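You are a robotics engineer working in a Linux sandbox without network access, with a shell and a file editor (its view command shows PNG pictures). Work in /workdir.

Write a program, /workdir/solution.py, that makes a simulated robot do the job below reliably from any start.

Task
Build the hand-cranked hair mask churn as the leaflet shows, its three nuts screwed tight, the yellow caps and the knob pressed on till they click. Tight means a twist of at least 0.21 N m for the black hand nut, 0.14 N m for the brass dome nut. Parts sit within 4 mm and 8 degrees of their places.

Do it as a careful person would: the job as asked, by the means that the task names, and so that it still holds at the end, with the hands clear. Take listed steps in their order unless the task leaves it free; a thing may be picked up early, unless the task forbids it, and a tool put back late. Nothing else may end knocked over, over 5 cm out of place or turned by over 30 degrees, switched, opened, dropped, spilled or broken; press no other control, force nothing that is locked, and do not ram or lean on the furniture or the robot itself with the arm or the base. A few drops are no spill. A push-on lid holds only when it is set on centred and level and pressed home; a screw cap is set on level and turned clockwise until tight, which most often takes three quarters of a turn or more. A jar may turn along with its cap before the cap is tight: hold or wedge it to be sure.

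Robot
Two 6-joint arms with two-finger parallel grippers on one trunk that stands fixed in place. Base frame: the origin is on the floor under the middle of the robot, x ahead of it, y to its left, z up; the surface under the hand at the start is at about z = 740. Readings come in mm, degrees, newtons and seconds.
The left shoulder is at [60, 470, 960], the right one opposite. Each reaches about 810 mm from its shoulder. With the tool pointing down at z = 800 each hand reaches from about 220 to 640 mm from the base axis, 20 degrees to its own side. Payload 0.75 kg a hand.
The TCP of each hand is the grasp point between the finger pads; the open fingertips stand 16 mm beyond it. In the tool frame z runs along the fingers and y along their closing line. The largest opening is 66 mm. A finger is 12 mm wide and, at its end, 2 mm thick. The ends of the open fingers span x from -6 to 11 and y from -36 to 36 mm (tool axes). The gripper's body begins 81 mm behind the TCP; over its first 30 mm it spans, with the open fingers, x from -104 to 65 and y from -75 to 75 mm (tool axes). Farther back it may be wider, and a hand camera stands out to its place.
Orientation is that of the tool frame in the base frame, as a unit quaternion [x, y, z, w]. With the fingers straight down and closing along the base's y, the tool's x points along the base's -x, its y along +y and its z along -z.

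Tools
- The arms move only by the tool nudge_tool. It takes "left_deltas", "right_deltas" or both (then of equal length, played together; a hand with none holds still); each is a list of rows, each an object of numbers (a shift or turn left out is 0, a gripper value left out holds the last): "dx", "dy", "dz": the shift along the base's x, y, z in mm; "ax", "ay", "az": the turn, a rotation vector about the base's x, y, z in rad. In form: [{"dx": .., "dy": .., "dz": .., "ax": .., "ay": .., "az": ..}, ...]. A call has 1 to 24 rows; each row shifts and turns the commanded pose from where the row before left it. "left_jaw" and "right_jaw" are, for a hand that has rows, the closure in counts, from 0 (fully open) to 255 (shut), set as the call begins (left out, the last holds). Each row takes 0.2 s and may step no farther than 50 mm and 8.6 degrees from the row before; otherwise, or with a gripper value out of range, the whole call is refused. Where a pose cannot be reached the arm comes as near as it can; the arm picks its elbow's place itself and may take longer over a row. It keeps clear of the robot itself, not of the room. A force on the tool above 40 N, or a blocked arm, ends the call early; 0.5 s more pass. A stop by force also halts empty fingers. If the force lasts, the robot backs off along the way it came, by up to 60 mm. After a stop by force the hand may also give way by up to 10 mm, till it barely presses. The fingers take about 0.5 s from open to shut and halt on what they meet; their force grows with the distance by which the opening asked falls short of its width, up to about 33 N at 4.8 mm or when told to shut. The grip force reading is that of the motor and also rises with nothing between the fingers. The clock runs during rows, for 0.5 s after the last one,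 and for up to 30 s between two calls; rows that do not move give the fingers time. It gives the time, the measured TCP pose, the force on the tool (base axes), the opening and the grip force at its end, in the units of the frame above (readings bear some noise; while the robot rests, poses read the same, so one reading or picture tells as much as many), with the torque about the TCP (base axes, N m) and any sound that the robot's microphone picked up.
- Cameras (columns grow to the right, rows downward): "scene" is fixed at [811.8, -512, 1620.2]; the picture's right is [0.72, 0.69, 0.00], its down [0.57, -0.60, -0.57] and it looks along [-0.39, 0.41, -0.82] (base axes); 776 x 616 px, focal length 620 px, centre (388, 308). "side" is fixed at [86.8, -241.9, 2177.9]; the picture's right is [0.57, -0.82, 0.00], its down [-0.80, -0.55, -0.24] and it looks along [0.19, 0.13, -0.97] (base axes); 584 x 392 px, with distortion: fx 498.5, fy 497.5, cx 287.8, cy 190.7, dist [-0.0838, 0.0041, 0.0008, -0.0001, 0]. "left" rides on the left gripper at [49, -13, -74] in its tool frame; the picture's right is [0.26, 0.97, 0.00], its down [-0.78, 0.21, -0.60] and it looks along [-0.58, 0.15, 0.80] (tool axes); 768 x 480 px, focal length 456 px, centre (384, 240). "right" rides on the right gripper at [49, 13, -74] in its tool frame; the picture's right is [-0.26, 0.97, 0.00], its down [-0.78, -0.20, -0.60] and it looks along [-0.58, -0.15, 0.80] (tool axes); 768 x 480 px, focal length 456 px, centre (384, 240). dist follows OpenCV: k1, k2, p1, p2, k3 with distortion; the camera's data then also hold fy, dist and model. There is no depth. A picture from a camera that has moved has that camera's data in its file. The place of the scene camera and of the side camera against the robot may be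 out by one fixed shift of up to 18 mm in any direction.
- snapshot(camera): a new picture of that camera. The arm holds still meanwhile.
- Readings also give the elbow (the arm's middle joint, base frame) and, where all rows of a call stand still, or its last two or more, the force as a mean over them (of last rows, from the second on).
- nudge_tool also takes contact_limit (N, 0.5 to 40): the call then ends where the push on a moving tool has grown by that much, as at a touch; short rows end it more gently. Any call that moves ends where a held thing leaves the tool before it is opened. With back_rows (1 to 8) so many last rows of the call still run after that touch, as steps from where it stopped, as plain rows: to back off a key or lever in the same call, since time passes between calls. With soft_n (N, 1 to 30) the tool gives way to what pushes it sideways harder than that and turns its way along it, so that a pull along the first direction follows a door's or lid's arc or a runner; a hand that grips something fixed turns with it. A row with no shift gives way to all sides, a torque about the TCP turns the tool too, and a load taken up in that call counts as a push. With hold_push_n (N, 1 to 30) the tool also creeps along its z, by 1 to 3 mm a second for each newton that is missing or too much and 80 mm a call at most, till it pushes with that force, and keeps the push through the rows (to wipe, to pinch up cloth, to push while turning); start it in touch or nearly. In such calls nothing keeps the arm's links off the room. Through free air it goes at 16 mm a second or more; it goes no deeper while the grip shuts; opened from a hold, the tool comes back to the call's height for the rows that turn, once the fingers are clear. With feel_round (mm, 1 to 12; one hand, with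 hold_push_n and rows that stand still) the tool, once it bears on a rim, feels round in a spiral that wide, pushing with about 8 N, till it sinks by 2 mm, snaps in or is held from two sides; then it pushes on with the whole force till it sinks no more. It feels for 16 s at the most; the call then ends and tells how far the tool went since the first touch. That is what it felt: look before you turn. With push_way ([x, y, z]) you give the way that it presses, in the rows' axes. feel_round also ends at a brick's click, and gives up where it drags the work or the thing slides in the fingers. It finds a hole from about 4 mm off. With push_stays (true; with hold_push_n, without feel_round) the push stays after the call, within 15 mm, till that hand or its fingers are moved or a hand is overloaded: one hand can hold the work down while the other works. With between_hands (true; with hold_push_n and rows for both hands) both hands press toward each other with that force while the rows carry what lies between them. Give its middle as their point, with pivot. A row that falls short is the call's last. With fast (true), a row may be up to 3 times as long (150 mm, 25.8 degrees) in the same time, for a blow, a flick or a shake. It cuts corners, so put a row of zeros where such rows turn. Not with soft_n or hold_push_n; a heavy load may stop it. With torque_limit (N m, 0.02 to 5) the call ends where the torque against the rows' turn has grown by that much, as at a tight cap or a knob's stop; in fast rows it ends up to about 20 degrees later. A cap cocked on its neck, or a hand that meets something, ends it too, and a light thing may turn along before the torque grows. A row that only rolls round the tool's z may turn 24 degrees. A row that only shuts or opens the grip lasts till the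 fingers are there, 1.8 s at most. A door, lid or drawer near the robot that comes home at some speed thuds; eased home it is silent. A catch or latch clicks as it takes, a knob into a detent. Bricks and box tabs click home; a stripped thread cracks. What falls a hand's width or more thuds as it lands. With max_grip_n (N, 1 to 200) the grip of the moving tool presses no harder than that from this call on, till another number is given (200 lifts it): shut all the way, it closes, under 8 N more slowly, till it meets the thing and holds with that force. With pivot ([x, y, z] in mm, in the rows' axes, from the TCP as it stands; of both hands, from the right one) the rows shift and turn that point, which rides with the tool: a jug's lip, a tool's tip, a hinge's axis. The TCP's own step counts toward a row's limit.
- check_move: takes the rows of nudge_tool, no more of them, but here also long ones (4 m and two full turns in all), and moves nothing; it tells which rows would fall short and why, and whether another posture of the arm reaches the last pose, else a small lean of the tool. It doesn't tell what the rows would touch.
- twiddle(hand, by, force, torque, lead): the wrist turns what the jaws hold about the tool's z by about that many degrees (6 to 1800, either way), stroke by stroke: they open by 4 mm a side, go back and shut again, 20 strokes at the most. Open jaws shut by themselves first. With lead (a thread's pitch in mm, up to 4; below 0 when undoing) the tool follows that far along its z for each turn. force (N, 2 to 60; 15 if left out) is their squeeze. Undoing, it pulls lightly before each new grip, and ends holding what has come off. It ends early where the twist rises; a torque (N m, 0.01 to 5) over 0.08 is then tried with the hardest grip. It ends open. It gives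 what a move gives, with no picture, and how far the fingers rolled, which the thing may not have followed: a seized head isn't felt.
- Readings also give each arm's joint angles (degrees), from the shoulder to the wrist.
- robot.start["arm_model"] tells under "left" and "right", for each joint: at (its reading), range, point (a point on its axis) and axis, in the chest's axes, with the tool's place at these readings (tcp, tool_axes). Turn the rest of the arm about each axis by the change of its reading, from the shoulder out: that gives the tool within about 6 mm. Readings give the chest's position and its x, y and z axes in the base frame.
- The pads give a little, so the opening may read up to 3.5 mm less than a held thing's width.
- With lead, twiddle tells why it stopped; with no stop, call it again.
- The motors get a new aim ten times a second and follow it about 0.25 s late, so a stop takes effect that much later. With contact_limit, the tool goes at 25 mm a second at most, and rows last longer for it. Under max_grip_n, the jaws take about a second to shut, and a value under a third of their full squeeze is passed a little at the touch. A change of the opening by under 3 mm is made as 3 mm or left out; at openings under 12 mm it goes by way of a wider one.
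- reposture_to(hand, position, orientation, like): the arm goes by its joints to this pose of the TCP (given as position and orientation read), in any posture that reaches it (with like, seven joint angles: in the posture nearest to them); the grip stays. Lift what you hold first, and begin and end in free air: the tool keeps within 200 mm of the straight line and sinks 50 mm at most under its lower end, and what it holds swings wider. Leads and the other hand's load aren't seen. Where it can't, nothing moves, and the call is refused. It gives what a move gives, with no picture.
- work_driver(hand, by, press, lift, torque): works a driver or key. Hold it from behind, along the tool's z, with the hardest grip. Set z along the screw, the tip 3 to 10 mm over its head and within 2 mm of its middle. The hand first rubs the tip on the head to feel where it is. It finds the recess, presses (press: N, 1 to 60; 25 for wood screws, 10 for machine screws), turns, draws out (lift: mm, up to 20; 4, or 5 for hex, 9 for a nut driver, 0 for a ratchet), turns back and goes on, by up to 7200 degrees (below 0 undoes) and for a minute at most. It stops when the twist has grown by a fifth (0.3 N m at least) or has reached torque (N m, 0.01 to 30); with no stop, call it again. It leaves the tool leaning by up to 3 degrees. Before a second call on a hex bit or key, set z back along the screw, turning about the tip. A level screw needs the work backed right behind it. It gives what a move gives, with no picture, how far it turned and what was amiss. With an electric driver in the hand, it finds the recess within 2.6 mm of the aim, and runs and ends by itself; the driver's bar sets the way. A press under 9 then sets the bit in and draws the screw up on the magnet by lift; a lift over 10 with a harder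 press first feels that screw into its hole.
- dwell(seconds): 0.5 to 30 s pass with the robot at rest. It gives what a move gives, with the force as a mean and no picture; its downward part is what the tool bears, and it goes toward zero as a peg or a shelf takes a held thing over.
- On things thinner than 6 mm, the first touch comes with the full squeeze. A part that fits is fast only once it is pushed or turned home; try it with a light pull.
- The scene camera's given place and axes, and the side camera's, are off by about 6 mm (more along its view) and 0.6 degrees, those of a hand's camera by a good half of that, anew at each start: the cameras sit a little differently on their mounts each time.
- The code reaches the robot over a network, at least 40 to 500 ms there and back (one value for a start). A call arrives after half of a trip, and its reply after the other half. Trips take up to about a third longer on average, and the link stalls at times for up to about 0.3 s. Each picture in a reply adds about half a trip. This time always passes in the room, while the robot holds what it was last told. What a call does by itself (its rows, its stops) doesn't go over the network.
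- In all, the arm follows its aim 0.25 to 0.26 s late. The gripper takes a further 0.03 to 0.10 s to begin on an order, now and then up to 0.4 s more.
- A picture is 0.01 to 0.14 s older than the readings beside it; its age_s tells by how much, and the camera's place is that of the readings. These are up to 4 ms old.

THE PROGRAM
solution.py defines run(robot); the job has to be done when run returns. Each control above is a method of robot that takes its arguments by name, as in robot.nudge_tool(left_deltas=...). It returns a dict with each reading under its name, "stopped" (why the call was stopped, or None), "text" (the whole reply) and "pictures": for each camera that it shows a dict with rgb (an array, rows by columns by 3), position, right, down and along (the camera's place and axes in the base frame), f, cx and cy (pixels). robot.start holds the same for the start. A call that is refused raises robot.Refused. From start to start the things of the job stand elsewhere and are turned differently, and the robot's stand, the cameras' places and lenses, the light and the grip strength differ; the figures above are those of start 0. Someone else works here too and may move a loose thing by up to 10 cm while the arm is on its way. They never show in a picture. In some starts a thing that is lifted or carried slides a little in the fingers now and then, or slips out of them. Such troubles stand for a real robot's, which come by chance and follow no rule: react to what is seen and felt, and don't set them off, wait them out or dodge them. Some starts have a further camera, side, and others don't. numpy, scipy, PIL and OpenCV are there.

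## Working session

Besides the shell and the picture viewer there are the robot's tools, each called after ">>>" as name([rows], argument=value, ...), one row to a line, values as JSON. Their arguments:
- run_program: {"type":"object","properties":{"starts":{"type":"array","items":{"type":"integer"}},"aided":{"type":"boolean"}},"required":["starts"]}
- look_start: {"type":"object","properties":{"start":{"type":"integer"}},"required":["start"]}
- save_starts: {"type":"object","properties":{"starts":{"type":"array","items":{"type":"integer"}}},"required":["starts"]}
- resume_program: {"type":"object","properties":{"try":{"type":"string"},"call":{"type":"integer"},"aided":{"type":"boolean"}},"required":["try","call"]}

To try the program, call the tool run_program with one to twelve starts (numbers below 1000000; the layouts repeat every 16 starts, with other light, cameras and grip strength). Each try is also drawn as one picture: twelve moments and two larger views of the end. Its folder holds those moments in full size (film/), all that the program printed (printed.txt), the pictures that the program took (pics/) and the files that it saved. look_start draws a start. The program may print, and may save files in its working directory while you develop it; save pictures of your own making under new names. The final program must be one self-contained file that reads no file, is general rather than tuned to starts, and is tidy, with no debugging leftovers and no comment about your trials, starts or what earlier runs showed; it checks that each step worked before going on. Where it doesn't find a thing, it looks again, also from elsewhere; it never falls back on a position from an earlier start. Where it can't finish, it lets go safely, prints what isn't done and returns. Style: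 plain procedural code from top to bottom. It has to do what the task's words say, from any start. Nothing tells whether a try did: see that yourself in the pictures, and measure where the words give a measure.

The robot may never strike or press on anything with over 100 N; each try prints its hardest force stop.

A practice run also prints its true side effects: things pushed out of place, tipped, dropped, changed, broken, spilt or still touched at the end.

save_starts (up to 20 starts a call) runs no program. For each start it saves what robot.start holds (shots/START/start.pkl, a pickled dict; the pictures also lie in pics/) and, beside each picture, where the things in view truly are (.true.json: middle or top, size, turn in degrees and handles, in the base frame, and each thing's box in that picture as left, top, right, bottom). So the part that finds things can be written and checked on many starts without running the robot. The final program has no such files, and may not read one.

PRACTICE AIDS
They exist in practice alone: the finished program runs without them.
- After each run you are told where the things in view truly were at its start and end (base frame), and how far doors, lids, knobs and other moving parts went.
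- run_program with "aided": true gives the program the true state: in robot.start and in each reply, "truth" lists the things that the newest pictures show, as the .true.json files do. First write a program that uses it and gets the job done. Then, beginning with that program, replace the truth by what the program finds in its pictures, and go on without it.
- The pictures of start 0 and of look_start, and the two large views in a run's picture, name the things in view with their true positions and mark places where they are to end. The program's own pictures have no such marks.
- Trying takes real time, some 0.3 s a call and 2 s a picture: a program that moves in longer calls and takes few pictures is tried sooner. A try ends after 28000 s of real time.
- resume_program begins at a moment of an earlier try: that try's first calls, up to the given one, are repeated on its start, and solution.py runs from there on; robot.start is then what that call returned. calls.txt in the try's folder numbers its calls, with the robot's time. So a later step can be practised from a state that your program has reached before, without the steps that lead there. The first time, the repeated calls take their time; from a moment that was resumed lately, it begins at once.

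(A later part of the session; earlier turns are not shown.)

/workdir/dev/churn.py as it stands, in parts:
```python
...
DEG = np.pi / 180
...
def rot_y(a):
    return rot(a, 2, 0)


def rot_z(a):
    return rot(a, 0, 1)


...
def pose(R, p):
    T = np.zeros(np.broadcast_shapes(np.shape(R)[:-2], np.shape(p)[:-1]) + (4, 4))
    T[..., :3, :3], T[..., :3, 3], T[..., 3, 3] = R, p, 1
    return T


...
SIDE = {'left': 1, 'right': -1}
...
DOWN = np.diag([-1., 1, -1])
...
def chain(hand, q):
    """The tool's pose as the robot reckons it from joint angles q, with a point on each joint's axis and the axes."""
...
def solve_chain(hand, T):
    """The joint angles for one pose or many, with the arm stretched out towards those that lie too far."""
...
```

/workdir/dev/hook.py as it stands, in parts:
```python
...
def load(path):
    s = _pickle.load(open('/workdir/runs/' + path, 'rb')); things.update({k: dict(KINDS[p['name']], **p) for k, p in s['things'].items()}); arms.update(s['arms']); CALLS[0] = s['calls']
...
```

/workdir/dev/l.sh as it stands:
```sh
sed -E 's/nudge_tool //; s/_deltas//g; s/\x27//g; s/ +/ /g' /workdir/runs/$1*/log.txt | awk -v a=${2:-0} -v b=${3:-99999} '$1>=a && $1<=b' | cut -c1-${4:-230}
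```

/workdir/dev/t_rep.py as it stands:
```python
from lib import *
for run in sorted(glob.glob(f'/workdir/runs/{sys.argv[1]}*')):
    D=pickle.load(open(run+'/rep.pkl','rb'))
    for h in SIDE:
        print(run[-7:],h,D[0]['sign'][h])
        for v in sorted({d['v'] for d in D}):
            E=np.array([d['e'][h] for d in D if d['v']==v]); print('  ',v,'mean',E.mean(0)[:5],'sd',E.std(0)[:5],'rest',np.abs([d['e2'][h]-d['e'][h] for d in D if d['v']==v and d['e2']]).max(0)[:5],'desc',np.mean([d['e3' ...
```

```bash
cd /workdir; python3 dev/t_rep.py 027
```

```text
_start2 left [ 1.  1.  1. -1. -1.  1.]
   (1, 0, 2) mean [-0.14  0.38 -0.33  0.38  0.57] sd [0.13 0.17 0.08 0.09 0.15] rest [0.02 0.   0.1  0.11 0.21] desc [ 0.1  -0.08  0.08 -0.15 -0.05]
   (1, 2, 2) mean [-0.19  0.25 -0.09  0.41  0.37] sd [0.18 0.09 0.11 0.24 0.18] rest [0.02 0.04 0.1  0.01 0.17] desc [ 0.09  0.07 -0.03  0.03 -0.09]
   (2, 0, 2) mean [-0.19  0.37 -0.26  0.46  0.42] sd [0.24 0.17 0.21 0.3  0.14] rest [0.16 0.18 0.28 0.27 0.2 ] desc [-0.01 -0.01 -0.14 -0.    0.2 ]
   (2, 1, 4) mean [-0.27  0.31 -0.11  0.47  0.31] sd [0.17 0.15 0.33 0.28 0.25] rest [0.1  0.08 0.09 0.2  0.18] desc [ 0.04  0.05 -0.22  0.    0.22]
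   (2, 1, 8) mean [-0.2   0.3  -0.12  0.3   0.29] sd [0.07 0.07 0.11 0.18 0.14] rest [0.1  0.03 0.15 0.2  0.12] desc [ 0.03  0.04 -0.24 -0.13  0.31]
   (3, 1, 6) mean [-0.2   0.34 -0.16  0.42  0.39] sd [0.15 0.11 0.19 0.17 0.24] rest [0.07 0.03 0.09 0.18 0.05] desc [ 0.06  0.   -0.19 -0.03  0.38]
_start2 right [ 1.  1.  1. -1. -1.  1.]
   (1, 0, 2) mean [-0.05  0.02  0.18  0.03  0.55] sd [0.16 0.2  0.24 0.13 0.21] rest [0.09 0.12 0.09 0.1  0.13] desc [ 0.   -0.16  0.33 -0.05 -0.13]
   (1, 2, 2) mean [-0.05  0.09  0.12  0.12  0.62] sd [0.06 0.16 0.26 0.07 0.22] rest [0.06 0.09 0.22 0.   0.13] desc [ 0.01 -0.08  0.15  0.   -0.07]
   (2, 0, 2) mean [ 0.   -0.04  0.18  0.05  0.65] sd [0.04 0.09 0.2  0.11 0.12] rest [0.09 0.22 0.16 0.2  0.11] desc [ 0.03  0.33 -0.54 -0.05  0.31]
   (2, 1, 4) mean [-0.1  -0.01  0.23  0.21  0.61] sd [0.12 0.2  0.37 0.15 0.27] rest [0.08 0.08 0.09 0.1  0.17] desc [ 0.    0.04 -0.12 -0.05  0.13]
   (2, 1, 8) mean [-0.05 -0.01  0.33  0.03  0.43] sd [0.05 0.18 0.23 0.07 0.08] rest [0.03 0.2  0.06 0.1  0.06] desc [ 0.07 -0.12  0.11 -0.05  0.12]
   (3, 1, 6) mean [-0.04  0.12  0.11  0.06  0.62] sd [0.14 0.19 0.27 0.15 0.17] rest [0.01 0.1  0.17 0.   0.07] desc [ 0.01  0.03 -0.21  0.    0.23]
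_start5 left [ 1.  1.  1. -1. -1.  1.]
   (1, 0, 2) mean [-0.08  0.22  0.2   0.26  0.46] sd [0.12 0.05 0.14 0.24 0.16] rest [0.02 0.03 0.06 0.01 0.19] desc [ 0.06  0.12 -0.02 -0.01 -0.05]
   (1, 2, 2) mean [-0.04  0.22  0.17  0.28  0.48] sd [0.13 0.08 0.11 0.24 0.15] rest [0.18 0.08 0.13 0.39 0.2 ] desc [ 0.01  0.05  0.03 -0.04 -0.08]
   (2, 0, 2) mean [-0.07  0.26  0.11  0.38  0.54] sd [0.14 0.08 0.12 0.19 0.18] rest [0.15 0.13 0.04 0.27 0.04] desc [ 0.1  -0.01  0.08 -0.22  0.03]
   (2, 1, 4) mean [-0.    0.16  0.39  0.09  0.25] sd [0.06 0.14 0.24 0.13 0.19] rest [0.19 0.13 0.07 0.29 0.23] desc [-0.01 -0.04 -0.01  0.04 -0.  ]
   (2, 1, 8) mean [-0.11  0.16  0.35  0.39  0.34] sd [0.07 0.1  0.14 0.19 0.19] rest [0.06 0.07 0.03 0.18 0.05] desc [ 0.02 -0.03 -0.06 -0.1  -0.01]
   (3, 1, 6) mean [-0.07  0.21  0.29  0.21  0.37] sd [0.07 0.07 0.13 0.17 0.17] rest [0.11 0.14 0.04 0.21 0.07] desc [ 0.04  0.03 -0.09 -0.06  0.15]
_start5 right [ 1.  1.  1. -1. -1.  1.]
   (1, 0, 2) mean [-0.27  0.05  0.34  0.03 -0.13] sd [0.02 0.12 0.24 0.09 0.19] rest [0.05 0.04 0.11 0.   0.18] desc [ 0.02 -0.08  0.09 -0.05 -0.  ]
   (1, 2, 2) mean [-0.26  0.19  0.17  0.05  0.01] sd [0.07 0.13 0.24 0.12 0.18] rest [0.01 0.1  0.1  0.   0.08] desc [ 0.03  0.06 -0.15 -0.05  0.19]
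   (2, 0, 2) mean [-0.29  0.18  0.08  0.17  0.18] sd [0.08 0.09 0.2  0.09 0.16] rest [0.02 0.09 0.14 0.1  0.16] desc [ 0.02 -0.17  0.26 -0.05 -0.08]
   (2, 1, 4) mean [-0.3   0.22  0.11  0.06  0.04] sd [0.07 0.13 0.23 0.12 0.19] rest [0.05 0.12 0.07 0.   0.15] desc [ 0.01 -0.07 -0.06 -0.05  0.23]
   (2, 1, 8) mean [-0.3   0.21  0.16  0.17 -0.01] sd [0.06 0.13 0.23 0.09 0.19] rest [0.03 0.08 0.05 0.1  0.04] desc [-0.01 -0.04  0.05  0.01 -0.01]
   (3, 1, 6) mean [-0.22  0.14  0.24 -0.01 -0.06] sd [0.11 0.09 0.18 0.15 0.12] rest [0.01 0.13 0.07 0.   0.05] desc [ 0.   -0.07  0.14 -0.05 -0.03]
```

```bash
cd /workdir; cat > dev/t_rep.py <<'EOF'
from lib import *
P = dict(right=pose(rot_z(40 * DEG) @ DOWN, [440, -150, 915]), left=pose(rot_z(-40 * DEG) @ rot_y(-25 * DEG) @ DOWN, [470, 130, 915]))
for run in sorted(glob.glob(f'/workdir/runs/{sys.argv[1]}*')):
    D=pickle.load(open(run+'/rep.pkl','rb'))
    for h in SIDE:
        q=solve_chain(h,P[h]); W=rot_z(-q[0]); J=np.array([W@(chain(h,q+np.eye(6)[j]*DEG)[0]-chain(h,q)[0])[:3,3] for j in range(6)])
        print(run[-7:],h,'(radial, lateral, z)')
        for v in sorted({d['v'] for d in D}):
            E=np.array([d['e'][h]@J for d in D if d['v']==v]); print('  ',v,'mean',E.mean(0).round(1),'sd',E.std(0,ddof=1).round(1),'rest',np.sqrt(np.mean([((d['e2'][h]-d['e'][h])@J)**2 for d in D if d['v']==v and d['e2']],0)).round(1),'desc',np.array([(d['e3'][h]-d['e'][h])@J for d in D if d['v']==v and d['e3']]).round(1).tolist())
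EOF
python3 dev/t_rep.py 027; grep -n "right: 2\|left: 2" runs/027_start2/log.txt | head -3; sh dev/l.sh 027_start2 8 22 200
```

```text
_start2 left (radial, lateral, z)
   (1, 0, 2) mean [-0.4 -0.4 -2.4] sd [0.5 1.3 1.3] rest [0.1 0.1 0.3] desc [[-0.2, 0.5, 1.3], [-0.2, 0.6, -0.7]]
   (1, 2, 2) mean [-0.9 -0.8 -2.3] sd [0.3 1.5 0.8] rest [0.2 0.1 0.6] desc [[1.0, 1.3, -0.7], [-0.2, 0.6, 0.0]]
   (2, 0, 2) mean [-0.3 -0.7 -2.4] sd [0.9 1.9 0.8] rest [0.6 0.5 1.5] desc [[-0.8, 0.0, 0.7], [1.0, -0.2, 0.6]]
   (2, 1, 4) mean [-0.7 -1.4 -2.7] sd [1.  1.3 1. ] rest [0.3 0.3 0.6] desc [[-0.4, 0.2, -0.4], [1.2, 0.6, 1.7]]
   (2, 1, 8) mean [-0.5 -1.2 -2.5] sd [0.4 0.8 1. ] rest [0.2 0.3 0.5] desc [[-0.1, -0.3, -0.4], [0.6, 0.2, 1.9]]
   (3, 1, 6) mean [-0.7 -0.9 -2.7] sd [0.7 1.5 1.1] rest [0.3 0.1 0.5] desc [[0.4, 0.4, 1.5], [-0.9, 0.5, -0.4]]
_start2 right (radial, lateral, z)
   (1, 0, 2) mean [-2.8 -0.3 -1.1] sd [0.9 1.2 1.3] rest [0.3 0.5 0.9] desc [[-0.4, -0.3, 0.0], [-1.6, -0.0, -0.7]]
   (1, 2, 2) mean [-2.8 -0.1 -1.3] sd [0.5 0.4 1.2] rest [0.4 0.3 1. ] desc [[-1.5, 0.1, -0.1], [0.7, 0.0, 0.0]]
   (2, 0, 2) mean [-3.1  0.2 -0.6] sd [0.6 0.4 0.8] rest [0.3 0.1 1.4] desc [[0.4, 0.2, -0.1], [2.0, 0.0, -0.1]]
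   (2, 1, 4) mean [-3.2 -0.2 -1. ] sd [1.  0.7 0.5] rest [0.2 0.4 0.6] desc [[0.7, -0.1, 0.6], [-0.5, -0.2, 0.0]]
   (2, 1, 8) mean [-3.1 -0.3 -1.6] sd [0.8 0.6 0.7] rest [0.1 0.1 0.9] desc [[-0.9, 0.5, 0.2], [-0.7, 0.3, 0.9]]
   (3, 1, 6) mean [-2.8 -0.1 -1.5] sd [0.7 0.9 0.9] rest [0.3 0.1 0.7] desc [[0.6, 0.1, 2.0], [-0.3, 0.1, -0.4]]
_start5 left (radial, lateral, z)
   (1, 0, 2) mean [-2.7 -0.1 -4. ] sd [0.4 0.8 0.6] rest [0.2 0.1 0.4] desc [[-0.5, 0.9, -1.1], [0.8, 0.1, -0.7]]
   (1, 2, 2) mean [-2.6  0.3 -3.9] sd [0.5 0.8 0.4] rest [0.2 0.5 0.8] desc [[0.2, -0.1, -0.9], [-0.1, 0.0, -0.2]]
   (2, 0, 2) mean [-2.5  0.2 -3.9] sd [0.5 1.  0.6] rest [0.1 0.4 1. ] desc [[-0.4, -0.1, -0.4], [-0.6, 1.0, -0.5]]
   (2, 1, 4) mean [-3.   0.2 -4.3] sd [0.7 0.4 0.8] rest [0.3 0.6 0.8] desc [[0.5, -0.0, 0.3], [-0.3, 0.1, 0.5]]
   (2, 1, 8) mean [-3.1 -0.1 -4.2] sd [0.1 0.3 0.5] rest [0.1 0.1 0.4] desc [[0.5, 0.4, 0.8], [0.2, -0.5, 0.5]]
   (3, 1, 6) mean [-2.9 -0.2 -4.3] sd [0.2 0.4 0.5] rest [0.2 0.4 0.8] desc [[0.2, 0.5, -0.7], [-0.3, -0.1, 0.8]]
_start5 right (radial, lateral, z)
   (1, 0, 2) mean [-1.2 -2.2 -2.1] sd [0.6 0.5 0.6] rest [0.2 0.4 0.4] desc [[-0.6, 0.0, 0.3], [-0.1, -0.1, 0.3]]
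   (1, 2, 2) mean [-1.  -2.1 -2.5] sd [0.5 0.3 0.6] rest [0.1 0.1 0.4] desc [[0.2, 0.3, 0.5], [-0.2, 0.0, -0.0]]
   (2, 0, 2) mean [-1.1 -2.  -1.9] sd [0.6 0.6 0.6] rest [0.2 0.1 0.5] desc [[-0.7, -0.0, 0.4], [-0.9, -0.0, -0.0]]
   (2, 1, 4) mean [-0.8 -2.4 -2.5] sd [0.6 0.4 1.1] rest [0.2 0.2 0.5] desc [[-0.4, 0.0, 0.4], [-0.5, -0.2, 1.3]]
   (2, 1, 8) mean [-0.9 -2.  -2.6] sd [0.5 0.3 0.7] rest [0.2 0.1 0.4] desc [[-0.6, -0.2, -0.4], [0.3, -0.0, 0.6]]
   (3, 1, 6) mean [-1.  -1.9 -2.4] sd [0.4 0.8 0.6] rest [0.3 0.  1.1] desc [[-0.8, -0.3, 0.1], [-0.2, -0.0, -0.4]]
8 {left: 11, right: 11} t=25 l p=[475.8 127.7 916.8] F=[-1.1 0. 0.4] w=66.1 g=0.1 r p=[ 444. -148.2 917. ] F=[0.3 0.2 2.3] w=66.1 g=0.1 
9 {left: 9, right: 9} t=28 l p=[472.8 126.4 920.4] F=[ 0.6 -0.6 2.2] w=66.1 g=0.0 r p=[ 441.5 -147. 914.9] F=[1.3 0.8 2.2] w=66.1 g=0.0 
10 {left: 4, right: 4} t=30 l p=[475.7 127.3 919.9] F=[ 1.1 -0.9 2.5] w=66.1 g=0.1 r p=[ 443. -148.7 914.4] F=[0.5 0.3 2.5] w=66.1 g=0.0 
11 {left: 2, right: 2} t=31 l p=[475.8 127.5 919.2] F=[ 1. -0.8 2.5] w=66.1 g=0.1 r p=[ 442.5 -148.1 913.2] F=[-1.1 -0.5 1.4] w=66.1 g=0.1 
12 {left: 6, right: 6} t=33 l p=[473.7 124.3 919.5] F=[ 0.7 -1.1 1.3] w=66.1 g=0.1 r p=[ 443.8 -147. 913.6] F=[-1.2 -0.4 0.9] w=66.1 g=0.1 
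13 {left: 2, right: 2} t=34 l p=[473.9 124.5 918.6] F=[ 0.5 -0.8 3.4] w=66.1 g=0.0 r p=[ 443.5 -147. 912.7] F=[-1.8 -1.2 1.3] w=66.1 g=0.1 
14 {left: 4, right: 4} t=36 l p=[475.2 122.4 923. ] F=[ 0.3 -0.7 1.3] w=66.1 g=0.1 r p=[ 443.6 -146.8 918.6] F=[0.5 0.7 3. ] w=66.1 g=0.0 
15 {left: 2, right: 2} t=37 l p=[475. 122.8 922.4] F=[-0.3 -0.1 1.1] w=66.1 g=0.1 r p=[ 443.4 -147. 917.7] F=[0.5 0.5 1.6] w=66.1 g=0.1 
16 {left: 7, right: 7} t=39 l p=[472.4 120. 921.5] F=[ 0. -0.9 1.4] w=66.1 g=0.0 r p=[ 439.6 -147.3 917.3] F=[0.9 0.2 2.6] w=66.1 g=0.1 
17 {left: 2, right: 2} t=40 l p=[472.2 120.1 921. ] F=[0.4 0.7 1.8] w=66.1 g=0.1 r p=[ 439.3 -147.2 916.8] F=[1. 0.2 1.9] w=66.1 g=0.1 
18 {left: 11, right: 11} t=44 l p=[474.9 124.4 919.2] F=[-1. -0.2 2.4] w=66.1 g=0.0 r p=[ 445.5 -149.3 916.3] F=[-1.5 -0.7 1.2] w=66.1 g=0.0 
19 {left: 2, right: 2} t=45 l p=[475. 125. 918.4] F=[-1.2 0.4 1.9] w=66.1 g=0.1 r p=[ 445.4 -149.4 916.1] F=[-1.3 -1.6 0.8] w=66.1 g=0.0 
20 {left: 9, right: 9} t=47 l p=[474.9 125.6 917.5] F=[0.1 0.2 1.9] w=66.1 g=0.1 r p=[ 445.2 -149.9 913.9] F=[0.6 0.5 3.1] w=66.1 g=0.0 
21 {left: 2, right: 2} t=49 l p=[474.7 125.7 917. ] F=[-1. 1.2 1.5] w=66.1 g=0.0 r p=[ 444.9 -150.3 913.1] F=[0.7 0.4 2.2] w=66.1 g=0.0 
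22 {left: 4, right: 4} t=50 l p=[477. 122.7 922.7] F=[-0.7 0.1 1.7] w=66.1 g=0.0 r p=[ 443.9 -144.9 917.8] F=[ 1.1 -0.1 2. ] w=66.1 g=0.1 
```

```bash
cd /workdir; wc -l src/*.py; cat build.py; ls dev; ls runs
```

```text
   96 src/s1_geometry.py
  117 src/s2_shapes.py
  195 src/s3_pictures.py
  239 src/s4_arms.py
   46 src/s5_survey.py
  240 src/s6_finding.py
  227 src/s7_planning.py
  199 src/s8_handling.py
   81 src/s9_building.py
  181 src/sa_steps.py
 1621 total
# usage: build.py [experiment file]  -> solution.py ; always writes dev/churn.py (library only)
import sys,glob
src='\n\n'.join(open(f).read() for f in sorted(glob.glob('/workdir/src/s*.py')))
open('/workdir/dev/churn.py','w').write(src)
if len(sys.argv)>1:
    extra=''.join('\n\n'+open(f).read() for f in sys.argv[1:] if f!='final')
    open('/workdir/solution.py','w').write(src+extra)
__pycache__
cal1.py
cal2.py
camu.py
churn.py
d_base.py
d_small.py
dims.py
ex.py
fing.py
hook.py
hook2.py
kin.py
l.sh
lib.py
models.py
old_trim.txt
plot.py
r.sh
s.sh
sheet.py
shs.py
t_cal.py
t_col.py
t_find.py
t_mat.py
t_meas.py
t_plan.py
t_reg.py
t_rep.py
t_sag.py
t_servo.py
t_tmp.py
v.py
vis.py
x10.py
x11.py
x12.py
x13.py
x14.py
x15.py
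x16.py
x17.py
x20.py
x21.py
x22.py
x23.py
x24.py
xlib.py
xput.py
002_start0
003_start0
004_start0
005_start0
006_start0
006_start16
007_start16
008_start1
008_start3
009_start1
010_start1
010_start2
011_start4
012_start100
012_start101
012_start102
012_start103
012_start104
012_start105
012_start106
012_start107
012_start96
012_start97
012_start98
012_start99
013_start1108
013_start2109
013_start3118
013_start4127
014_start1
015_start1
016_start1
017_start1
017_start16
018_start1
019_start1
020_start1
020_start2
021_start1
022_start1
023_start1
024_start1
025_start1
025_start2
026_start1
026_start2
027_start2
027_start5
```

```bash
cd /workdir; cat src/s1*.py src/s2*.py
```

```text
"""Builds the hand-cranked hair mask churn with two arms and their hand cameras.

Lengths are in mm, angles in radians unless a name says degrees. A pose is a 4x4 matrix. A part's frame has its origin in the
middle of its underside and z up; the frame of the base, whose x runs towards the ring, is also that of the whole churn.
"""
import cv2
import numpy as np
from scipy.spatial.transform import Rotation

DEG = np.pi / 180
UP = np.array([0., 0., 1.])
robot = None


class Trouble(Exception):
    """A step did not work out."""


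# ---------------------------------------------------------------- geometry

def rot(a, i, j):
    """The turn by one angle or many that takes axis i towards axis j."""
    R = np.zeros(np.shape(a) + (3, 3)) + np.eye(3)
    R[..., i, i] = R[..., j, j] = np.cos(a)
    R[..., j, i], R[..., i, j] = np.sin(a), -np.sin(a)
    return R


def rot_y(a):
    return rot(a, 2, 0)


def rot_z(a):
    return rot(a, 0, 1)


def turn(vector):
    return cv2.Rodrigues(np.array(vector, float))[0]


def turn_vector(R):
    return Rotation.from_matrix(R).as_rotvec()


def pose(R, p):
    T = np.zeros(np.broadcast_shapes(np.shape(R)[:-2], np.shape(p)[:-1]) + (4, 4))
    T[..., :3, :3], T[..., :3, 3], T[..., 3, 3] = R, p, 1
    return T


def at(x, y, z, yaw=0.):
    return pose(rot_z(yaw), [x, y, z])


def inverse(T):
    return np.linalg.inv(T)


def apply(T, points):
    """One pose applied to points, or many poses to the same points."""
    shift = T[..., None, :3, 3] if np.ndim(points) == 2 else T[..., :3, 3]
    return np.asarray(points, float) @ np.swapaxes(T[..., :3, :3], -1, -2) + shift


def shifted(T, shift):
    return pose(T[..., :3, :3], T[..., :3, 3] + shift)


def twist(x, about):
    """The motion that shifts by x[:3] and turns by x[3:] about a point."""
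    R = turn(x[3:])
    return pose(R, about + x[:3] - R @ about)


def untwist(motion, about):
    return np.r_[apply(motion, about) - about, turn_vector(motion[:3, :3])]


def norm(v):
    return np.linalg.norm(v, axis=-1)


def unit(v):
    return v / np.maximum(norm(v), 1e-9)[..., None]


def wrap(a, period=2 * np.pi):
    return (a + period / 2) % period - period / 2


def heading(T):
    return np.arctan2(T[1, 0] - T[0, 1], T[0, 0] + T[1, 1])


def lean(T):
    return np.arccos(np.clip(T[..., 2, 2], -1, 1))
# ---------------------------------------------------------------- shapes

def circle(r, x=0., y=0.):
    a = np.linspace(0, 2 * np.pi, int(np.clip(6 * r, 24, 120)), endpoint=False)
    n = np.c_[np.cos(a), np.sin(a)]
    return dict(p=n * r + [x, y], n=n, centre=np.array([x, y]), r=r)


def polygon(corners, step=1.):
    corners = np.array(corners, float)
    p, n = [], []
    for a, b in zip(corners, np.roll(corners, -1, 0)):
        k = max(1, round(norm(b - a) / step))
        p.append(a + (np.arange(k)[:, None] + .5) / k * (b - a))
        n.append(np.tile(unit(b - a)[::-1] * [1, -1], (k, 1)))
    return dict(p=np.vstack(p), n=np.vstack(n), corners=corners)


def box(length, width, x=0., y=0., step=1., yaw=0.):
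    corners = np.array([[-1, -1], [1, -1], [1, 1], [-1, 1]]) * [length / 2, width / 2]
    return polygon(corners @ rot_z(-yaw)[:2, :2] + [x, y], step)


def lobed(r, depth, lobes):
    a = np.arange(6 * lobes) * np.pi / 3 / lobes
    return polygon(np.c_[np.cos(a), np.sin(a)] * (r + depth * np.cos(lobes * a))[:, None], 3)


def toothed(teeth, flank):
    """The outline of a gear with a tooth on its x axis; flank lists radius and half width from root to tip."""
    tooth = np.vstack([np.array(flank) * [1, -1], flank[::-1]])
    return polygon(np.vstack([tooth @ rot_z(-2 * np.pi * k / teeth)[:2, :2] for k in range(teeth)]), 2)


def arc_ended(r, width):
    a = np.linspace(-1, 1, 5) * np.arcsin(width / 2 / r)
    arc = r * np.c_[np.cos(a), np.sin(a)]
    return polygon(np.vstack([arc, -arc]), 1.5)


def solid(outline, z0, z1, holes=(), top=0., foot=0., steel=False):
    """An upright prism; top and foot round its edges off (None: that edge is not looked for)."""
    s = dict(outline=outline, z0=z0, z1=z1, holes=holes, top=top, foot=foot, steel=steel)
    if any('corners' in o for o in (outline, *holes)):
        low = outline['p'].min(0) - 3
        size = outline['p'].max(0) + 3 - low
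        scale = min(6., 900 / size.max())
        mask = np.zeros((size * scale).astype(int)[::-1] + 1, np.uint8)
        for o in (outline, *holes):
            cv2.fillPoly(mask, [np.int32((o.get('corners', o['p']) - low) * scale * 16)], int(o is outline), shift=4)
        s.update(mask=cv2.erode(mask, np.ones((5, 5))), low=low, scale=scale)
    return s


def pin(r, z0, z1, x=0., chamfer=1.5):
    return [solid(circle(r, x), z0, z1 - chamfer, steel=True),
            solid(circle(r - chamfer, x), z1 - chamfer, z1, foot=None, steel=True)]


def wire_loops(reach, z0, z1, r):
    ends = [((6, z0), (reach - 3, z0)), ((reach, z0 + 3), (reach, z1 - 3)), ((6, z1), (reach - 3, z1))]
    return [dict(rod=[rot_z(k * np.pi / 2) @ [x, 0, z] for x, z in pair], r=r, steel=True) for k in range(4) for pair in ends]


def kind(name, colour, solids, **facts):
    """A kind of part. It looks the same after a turn by period degrees (0: after any) and can rest at the tilts in rests."""
    skin = []
    for s in solids:
        if 'rod' in s:
            skin.append(np.linspace(*s['rod'], 6) * [1.1, 1.1, 1])
        else:
            rim = s['outline']['p'][::max(1, round(3 / np.median(norm(np.diff(s['outline']['p'], axis=0)))))]
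            skin += [np.c_[rim, np.full(len(rim), z)] for z in np.linspace(s['z0'], s['z1'], int((s['z1'] - s['z0']) / 8) + 2)]
    skin = np.vstack(skin)
    middle = (skin.min(0) + skin.max(0)) / 2
    return dict(dict(count=1, period=0, rests=(0,), name=name, colour=colour, solids=solids, skin=skin, middle=middle, height=skin[:, 2].max(),
                     size=norm(skin - middle).max()), **facts)


def moved(part, motion):
    return dict(part, T=motion @ part['T'])


def middle(part):
    return apply(part['T'], part['middle'])


KINDS = {k['name']: k for k in (
    kind('mat', 'mat', [solid(box(800, 320, step=5), -8, 0, top=2.5, foot=None)], period=180),
    kind('base', 'green', [solid(box(250, 130, step=3), 0, 18, top=5.3, foot=6.5), solid(circle(59.4, 25), 18, 22.8, [circle(54.7, 25)]),
                  *pin(4, 18, 120, 105), *pin(4, 18, 120, -105)], period=360),
    kind('pot', 'cream', [solid(circle(54), 0, 3.6, top=None, foot=2.4), solid(circle(51), 3.5, 3.7, foot=None),
                          solid(circle(54), 3.6, 66.6, [circle(51)], top=None, foot=None), solid(circle(54), 66.6, 69, [circle(51)]),
                          solid(circle(53.3), 69, 70, [circle(51.5)], foot=None)]),
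    kind('bar', 'blue', [solid(arc_ended(49.5, 24), 0, 11), *pin(3, 11, 40, 20), *pin(3, 11, 40, -20)], period=180),
    kind('paddle', 'steel', [solid(circle(5.9), 0, 82), solid(box(7.8, 7.8), 82, 95), *pin(3.5, 95, 103, chamfer=1),
                    *wire_loops(16.5, 6, 44.6, 1.8)], count=2, period=90, rests=(0, 90)),
    kind('sleeve', 'black', [solid(circle(10), 0, 82, [circle(4.4)])], count=2),
    kind('bridge', 'green', [solid(box(240, 50, step=2), 0, 8, [circle(4.4, 105), circle(4.4, -105), circle(9.5, 5), circle(9.5, 45)]),
                    *pin(4, 8, 71, -45)], period=360),
    kind('nut', 'black', [solid(circle(7.7), 0, 4.3, [circle(4.15)]), solid(lobed(14, .5, 8), 4.3, 14.9, [circle(4.15)], top=1.6),
                 solid(circle(12.6), 14.9, 15, [circle(4.15)], foot=None)], count=2, period=45, rests=(0, 180)),
    kind('collar', 'steel', [solid(circle(12), 0, 8, [circle(4.4)])]),
    kind('bush', 'brass', [solid(circle(8.9), 0, 6.5, [circle(6.4)]), solid(circle(14), 6.5, 14.5, [circle(6.4)])], count=2,
         rests=(0, 54, 90, 180)),
    kind('gear', 'white', [solid(toothed(10, [(14.8, 2.46), (19.7, 2.7), (23.5, .83)]), 0, 12, [box(8.6, 8.6)])], count=2,
         period=180, teeth=10),
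    kind('cap', 'yellow', [solid(circle(9), 0, 11, [circle(3.5)], top=None), solid(circle(9), 8, 14, top=2.2, foot=None)],
         count=2, rests=(0, 90, 180)),
    kind('big gear', 'red', [solid(toothed(15, [(24.85, 2.5), (29.8, 2.65), (33.5, .83)]), 0, 12), solid(circle(12), 12, 34),
                      solid(box(15.5, 15.5), 34, 44, [circle(4.4)])], period=360, teeth=15),
    kind('crank', 'steel', [solid(circle(15.9), 0, 10, [box(16.6, 16.6)]), solid(box(41, 17.5, 33.5), 0, 9.1, top=1),
                   *pin(4, 9.1, 26, 45)], period=360),
    kind('knob', 'brown', [solid(circle(11), 0, 28, [circle(5)], top=None), solid(circle(11), 24, 32, top=3, foot=None)],
         rests=(0, 90, 180)),
    kind('dome nut', 'brass', [solid(circle(12), 0, 14, [circle(4.15)], top=None), solid(circle(12), 10, 18, top=3, foot=None)],
         rests=(0, 90, 180)))}
```

```bash
cd /workdir; cat src/s3*.py
```

```text
# ---------------------------------------------------------------- fitting shapes to pictures

def hidden(solids, P, eye):
    """Which of the points P the solids hide from the eye (all in their frame)."""
    D = eye - P
    D[np.abs(D) < 1e-9] = 1e-9
    out = np.zeros(len(P), bool)
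    for s in solids:
        if 'rod' in s:
            continue
        ta = (s['z0'] + .15 + .7 * (s['foot'] or 0) - P[:, 2]) / D[:, 2]
        tb = (s['z1'] - .15 - .7 * (s['top'] or 0) - P[:, 2]) / D[:, 2]
        ta, tb = np.maximum(np.minimum(ta, tb), 0), np.minimum(np.maximum(ta, tb), 1)
        i = np.flatnonzero((tb > ta) & ~out)
        if not len(i):
            continue
        A, B = P[i, :2] + ta[i, None] * D[i, :2], P[i, :2] + tb[i, None] * D[i, :2]
        if 'mask' in s:
            Q = A[:, None] + np.linspace(0, 1, 11)[:, None] * (B - A)[:, None]
            Q = np.clip((Q - s['low']) * s['scale'] + .5, 0, np.array(s['mask'].shape[::-1]) - 1).astype(int)
            out[i] = s['mask'][Q[..., 1], Q[..., 0]].any(1)
        else:
            A, B = A - s['outline']['centre'], B - s['outline']['centre']
            E = B - A
            t = np.clip(-(A * E).sum(1) / ((E * E).sum(1) + 1e-9), 0, 1)
            hit = norm(A + t[:, None] * E) < s['outline']['r'] - .15 - .3 * (s['top'] or 0)
            for hole in s['holes']:
                hit &= np.maximum(norm(A), norm(B)) > hole['r'] + .15
            out[i] = hit
    return out


def line_edge(a, b, outward):
    k = int(np.clip(norm(b - a) / 1.2, 1, 36))
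    return np.c_[a + (np.arange(k)[:, None] + .5) / k * (b - a), np.tile(np.r_[unit(b - a), outward, 1], (k, 1))]


def rim_edge(outline, z, up, rounding, eye, side=1):
    """Edge points round the top (up = 1) or the underside (up = -1) of an outline, or of a hole (side = -1)."""
    p, n = outline['p'], outline['n'] * side
    rise = (eye[2] - z) * up
    a = np.arctan2(((p - eye[:2]) * n).sum(1) * np.sign(rise), abs(rise))
    zero = np.zeros(len(p))
    rows = np.c_[p - n * rounding * (1 - np.cos(a))[:, None], z - up * rounding * (1 - np.sin(a)),
                 -n[:, 1], n[:, 0], zero, n * np.cos(a)[:, None], up * np.sin(a), a > 0]
    return rows[a > 0] if rounding else rows


def edges(solids, eye):
    """The edges seen from the eye, in rows: point, tangent, direction out of the material, is it a contour, solid's number."""
    found = []
    for number, s in enumerate(solids):
        rows = []
        if 'rod' in s:
            a, b = s['rod']
            side = unit(np.cross(b - a, eye - a)) * s['r']
            rows = [line_edge(a + d, b + d, d) for d in (side, -side)]
        else:
            o = s['outline']
            for z, up, rounding in ((s['z1'], 1, s['top']), (s['z0'], -1, s['foot'])):
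                if rounding is not None:
                    rows.append(rim_edge(o, z, up, rounding, eye))
                    rows += [rim_edge(hole, z, up, 0, eye, -1) for hole in s['holes']]
            low, high = s['z0'] + (s['foot'] or 0), s['z1'] - (s['top'] or 0)
            if high - low > 2.5 and 'r' in o and norm(eye[:2] - o['centre']) > o['r']:
                d = eye[:2] - o['centre']
                for a in np.arctan2(d[1], d[0]) + np.array([-1, 1]) * np.arccos(o['r'] / norm(d)):
                    n = np.array([np.cos(a), np.sin(a), 0])
                    p = np.r_[o['centre'], 0] + o['r'] * n
                    rows.append(line_edge(p + low * UP, p + high * UP, n))
            elif high - low > 2.5 and len(o.get('corners', ())) == 4 and not s['top']:
                rows += [line_edge(np.r_[c, low], np.r_[c, high], np.r_[c, 0]) for c in o['corners']]
        rows = np.vstack(rows or [np.zeros((0, 10))])
        found.append(np.c_[rows, np.full(len(rows), number)])
    found = np.vstack(found)
    return found[~hidden(solids, found[:, :3], eye)]


def project(view, points):
    Y = (points - view['T'][:3, 3]) @ view['T'][:3, :3]
    return Y[..., :2] / np.maximum(Y[..., 2:], 1) * view['f'] + view['centre']


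def ray(view, pixel):
    d = (np.asarray(pixel) - view['centre']) / view['f']
    return np.concatenate([d, np.ones_like(d[..., :1])], -1) @ view['T'][:3, :3].T


def on_level(view, pixel, z):
    d, eye = ray(view, pixel), view['T'][:3, 3]
    return eye + d * (z - eye[2]) / np.minimum(d[..., 2:], -1e-3)


def in_picture(view, uv):
    height, width = view['free'].shape
    ok = (uv[:, 0] > 4) & (uv[:, 0] < width - 5) & (uv[:, 1] > 4) & (uv[:, 1] < height - 5)
    ok[ok] = view['free'][uv[ok, 1].astype(int), uv[ok, 0].astype(int)]
    return ok


def outline(view, part, others=()):
    """The edge points of a part that show in a view, with their pixels and outward normals in the picture."""
    eye, T = view['T'][:3, 3], part['T']
    E = edges(part['solids'], apply(inverse(T), eye))
    W = apply(T, E[:, :3])
    uv = project(view, W)
    ok = in_picture(view, uv) & ((W - eye) @ view['T'][:3, 2] > 20)
    sight = unit(W - eye)
    for other in others:
        near = ok & (norm(np.cross(sight, middle(other) - eye)) < other['size'])
        if near.any() and other['T'] is not T:
            back = inverse(other['T'])
            ok[near] = ~hidden(other['solids'], apply(back, W[near]), apply(back, eye))
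    E, W, uv = E[ok], W[ok], uv[ok]
    n = unit(project(view, W + .1 * E[:, 3:6] @ T[:3, :3].T) - uv)[:, ::-1] * [1, -1]
    n[((project(view, W + .1 * E[:, 6:9] @ T[:3, :3].T) - uv) * n).sum(1) < 0] *= -1
    return dict(points=W, uv=uv, n=n, contour=E[:, 9] > 0, solid=E[:, 10].astype(int))


def profiles(image, uv, n, span):
    """The colours along each normal, from -span to span pixels."""
    Q = uv[:, None] + np.arange(-span, span + 1.)[:, None] * n[:, None]
    total = 0
    for side in (-1.5, 0, 1.5):
        R = (Q + side * (n[:, ::-1] * [1, -1])[:, None]).astype(np.float32)
        total = total + cv2.remap(image, R[..., 0], R[..., 1], cv2.INTER_LINEAR, borderMode=cv2.BORDER_REPLICATE)
    return total / 3


def seek(view, line, reach):
    """For each edge point, the offset along its normal to the likeliest edge in the picture, and that edge's strength."""
    span = int(2 * reach) + 3
    colours = profiles(view['image'], line['uv'], line['n'], span)
    step = (colours[:, 2:] - colours[:, :-2]) / (2 * colours.mean(1, keepdims=True) + 16)
    grey = step.mean(2, keepdims=True)
    g = np.sqrt(grey[..., 0] ** 2 + 5 * ((step - grey) ** 2).sum(2))
    offsets = np.arange(2 - span, span - 1)
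    middle = g[:, 1:-1]
    peak = (middle >= g[:, 2:]) & (middle > g[:, :-2])
    k = np.argmax(peak * middle ** 2 / (middle ** 2 + .06 ** 2) * np.exp(-.5 * (offsets / reach) ** 2), 1)
    i = np.arange(len(k))
    a, b, c = g[i, k], g[i, k + 1], g[i, k + 2]
    return offsets[k] + np.clip((a - c) / np.minimum(2 * (a - 2 * b + c), -1e-6), -.5, .5), peak[i, k] * b * b / (b * b + .03 ** 2)


def edge_maps(view):
    """How clearly the picture has an edge at each pixel, for eight directions of its normal."""
    if 'maps' not in view:
        mix = np.float32([[1 / 3, 1 / 3, 1 / 3], [1.6, -1.6, 0], [.9, .9, -1.8]])
        image = cv2.transform(np.log(view['image'] + 8), mix)
        gx, gy = (cv2.Sobel(image, cv2.CV_32F, dx, 1 - dx, scale=1 / 8) for dx in (1, 0))
        xx, xy, yy = (gx * gx).sum(2), (gx * gy).sum(2), (gy * gy).sum(2)
        maps = [np.maximum(np.cos(a) * (xx - yy) + 2 * np.sin(a) * xy, 0) / (xx + yy + .03 ** 2) for a in np.arange(8) * np.pi / 4]
        view['maps'] = np.float16([cv2.GaussianBlur(np.float32(m), (0, 0), 1.2) * view['free'] for m in maps])
    return view['maps']


def sensitivity(view, line, about):
    """How far each edge point moves along its normal for a twist about a point."""
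    R, n = view['T'][:3, :3], line['n']
    Y = (line['points'] - view['T'][:3, 3]) @ R
    pull = (np.c_[n, -(n * Y[:, :2]).sum(1) / Y[:, 2]] * view['f'] / Y[:, 2:]) @ R.T
    return np.c_[pull, np.cross(line['points'] - about, pull)]


def fit(views, parts, about, spread, others=(), start=np.eye(4), reaches=(4, 3, 2, 1.5, 1.2)):
    """Moves a rigid group of parts onto the edges in the views.

    spread holds the uncertainty of the parts' poses as a twist about a point. Gives the motion, the share of the edge points
    that lie on an edge, their number, and the information on the twist.
    """
    prior = np.diag(np.asarray(spread, float) ** -2) if np.ndim(spread) == 1 else spread
    motion, share, count, information = start, 0., 0, np.zeros((6, 6))
    for reach in reaches:
        group = [moved(part, motion) for part in parts]
        centre = apply(motion, about)
        rows = []
        for view in views:
            for part in group:
                line = outline(view, part, [*group, *others])
                if len(line['uv']):
                    rows.append(np.c_[sensitivity(view, line, centre), np.transpose(seek(view, line, reach)), line['contour']])
        if not rows:
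            return motion, 0., 0, information
        rows = np.vstack(rows)
        A, offset, strength, contour = rows[:, :6], rows[:, 6], rows[:, 7], rows[:, 8]
        so_far, x = untwist(motion, about), np.zeros(6)
        for _ in range(5):
            weight = strength * (1 + contour) / (1 + ((offset - A @ x) / (.5 * reach)) ** 2) ** 2 / (2 * reach ** 2)
            information = A.T @ (A * weight[:, None])
            x = np.linalg.solve(information + prior, A.T @ (weight * offset) - prior @ so_far)
        motion = twist(x, centre) @ motion
        share = np.average(strength * np.exp(-.5 * (offset - A @ x) ** 2), weights=1 + contour)
        count = len(rows)
    return motion, share, count, information
```

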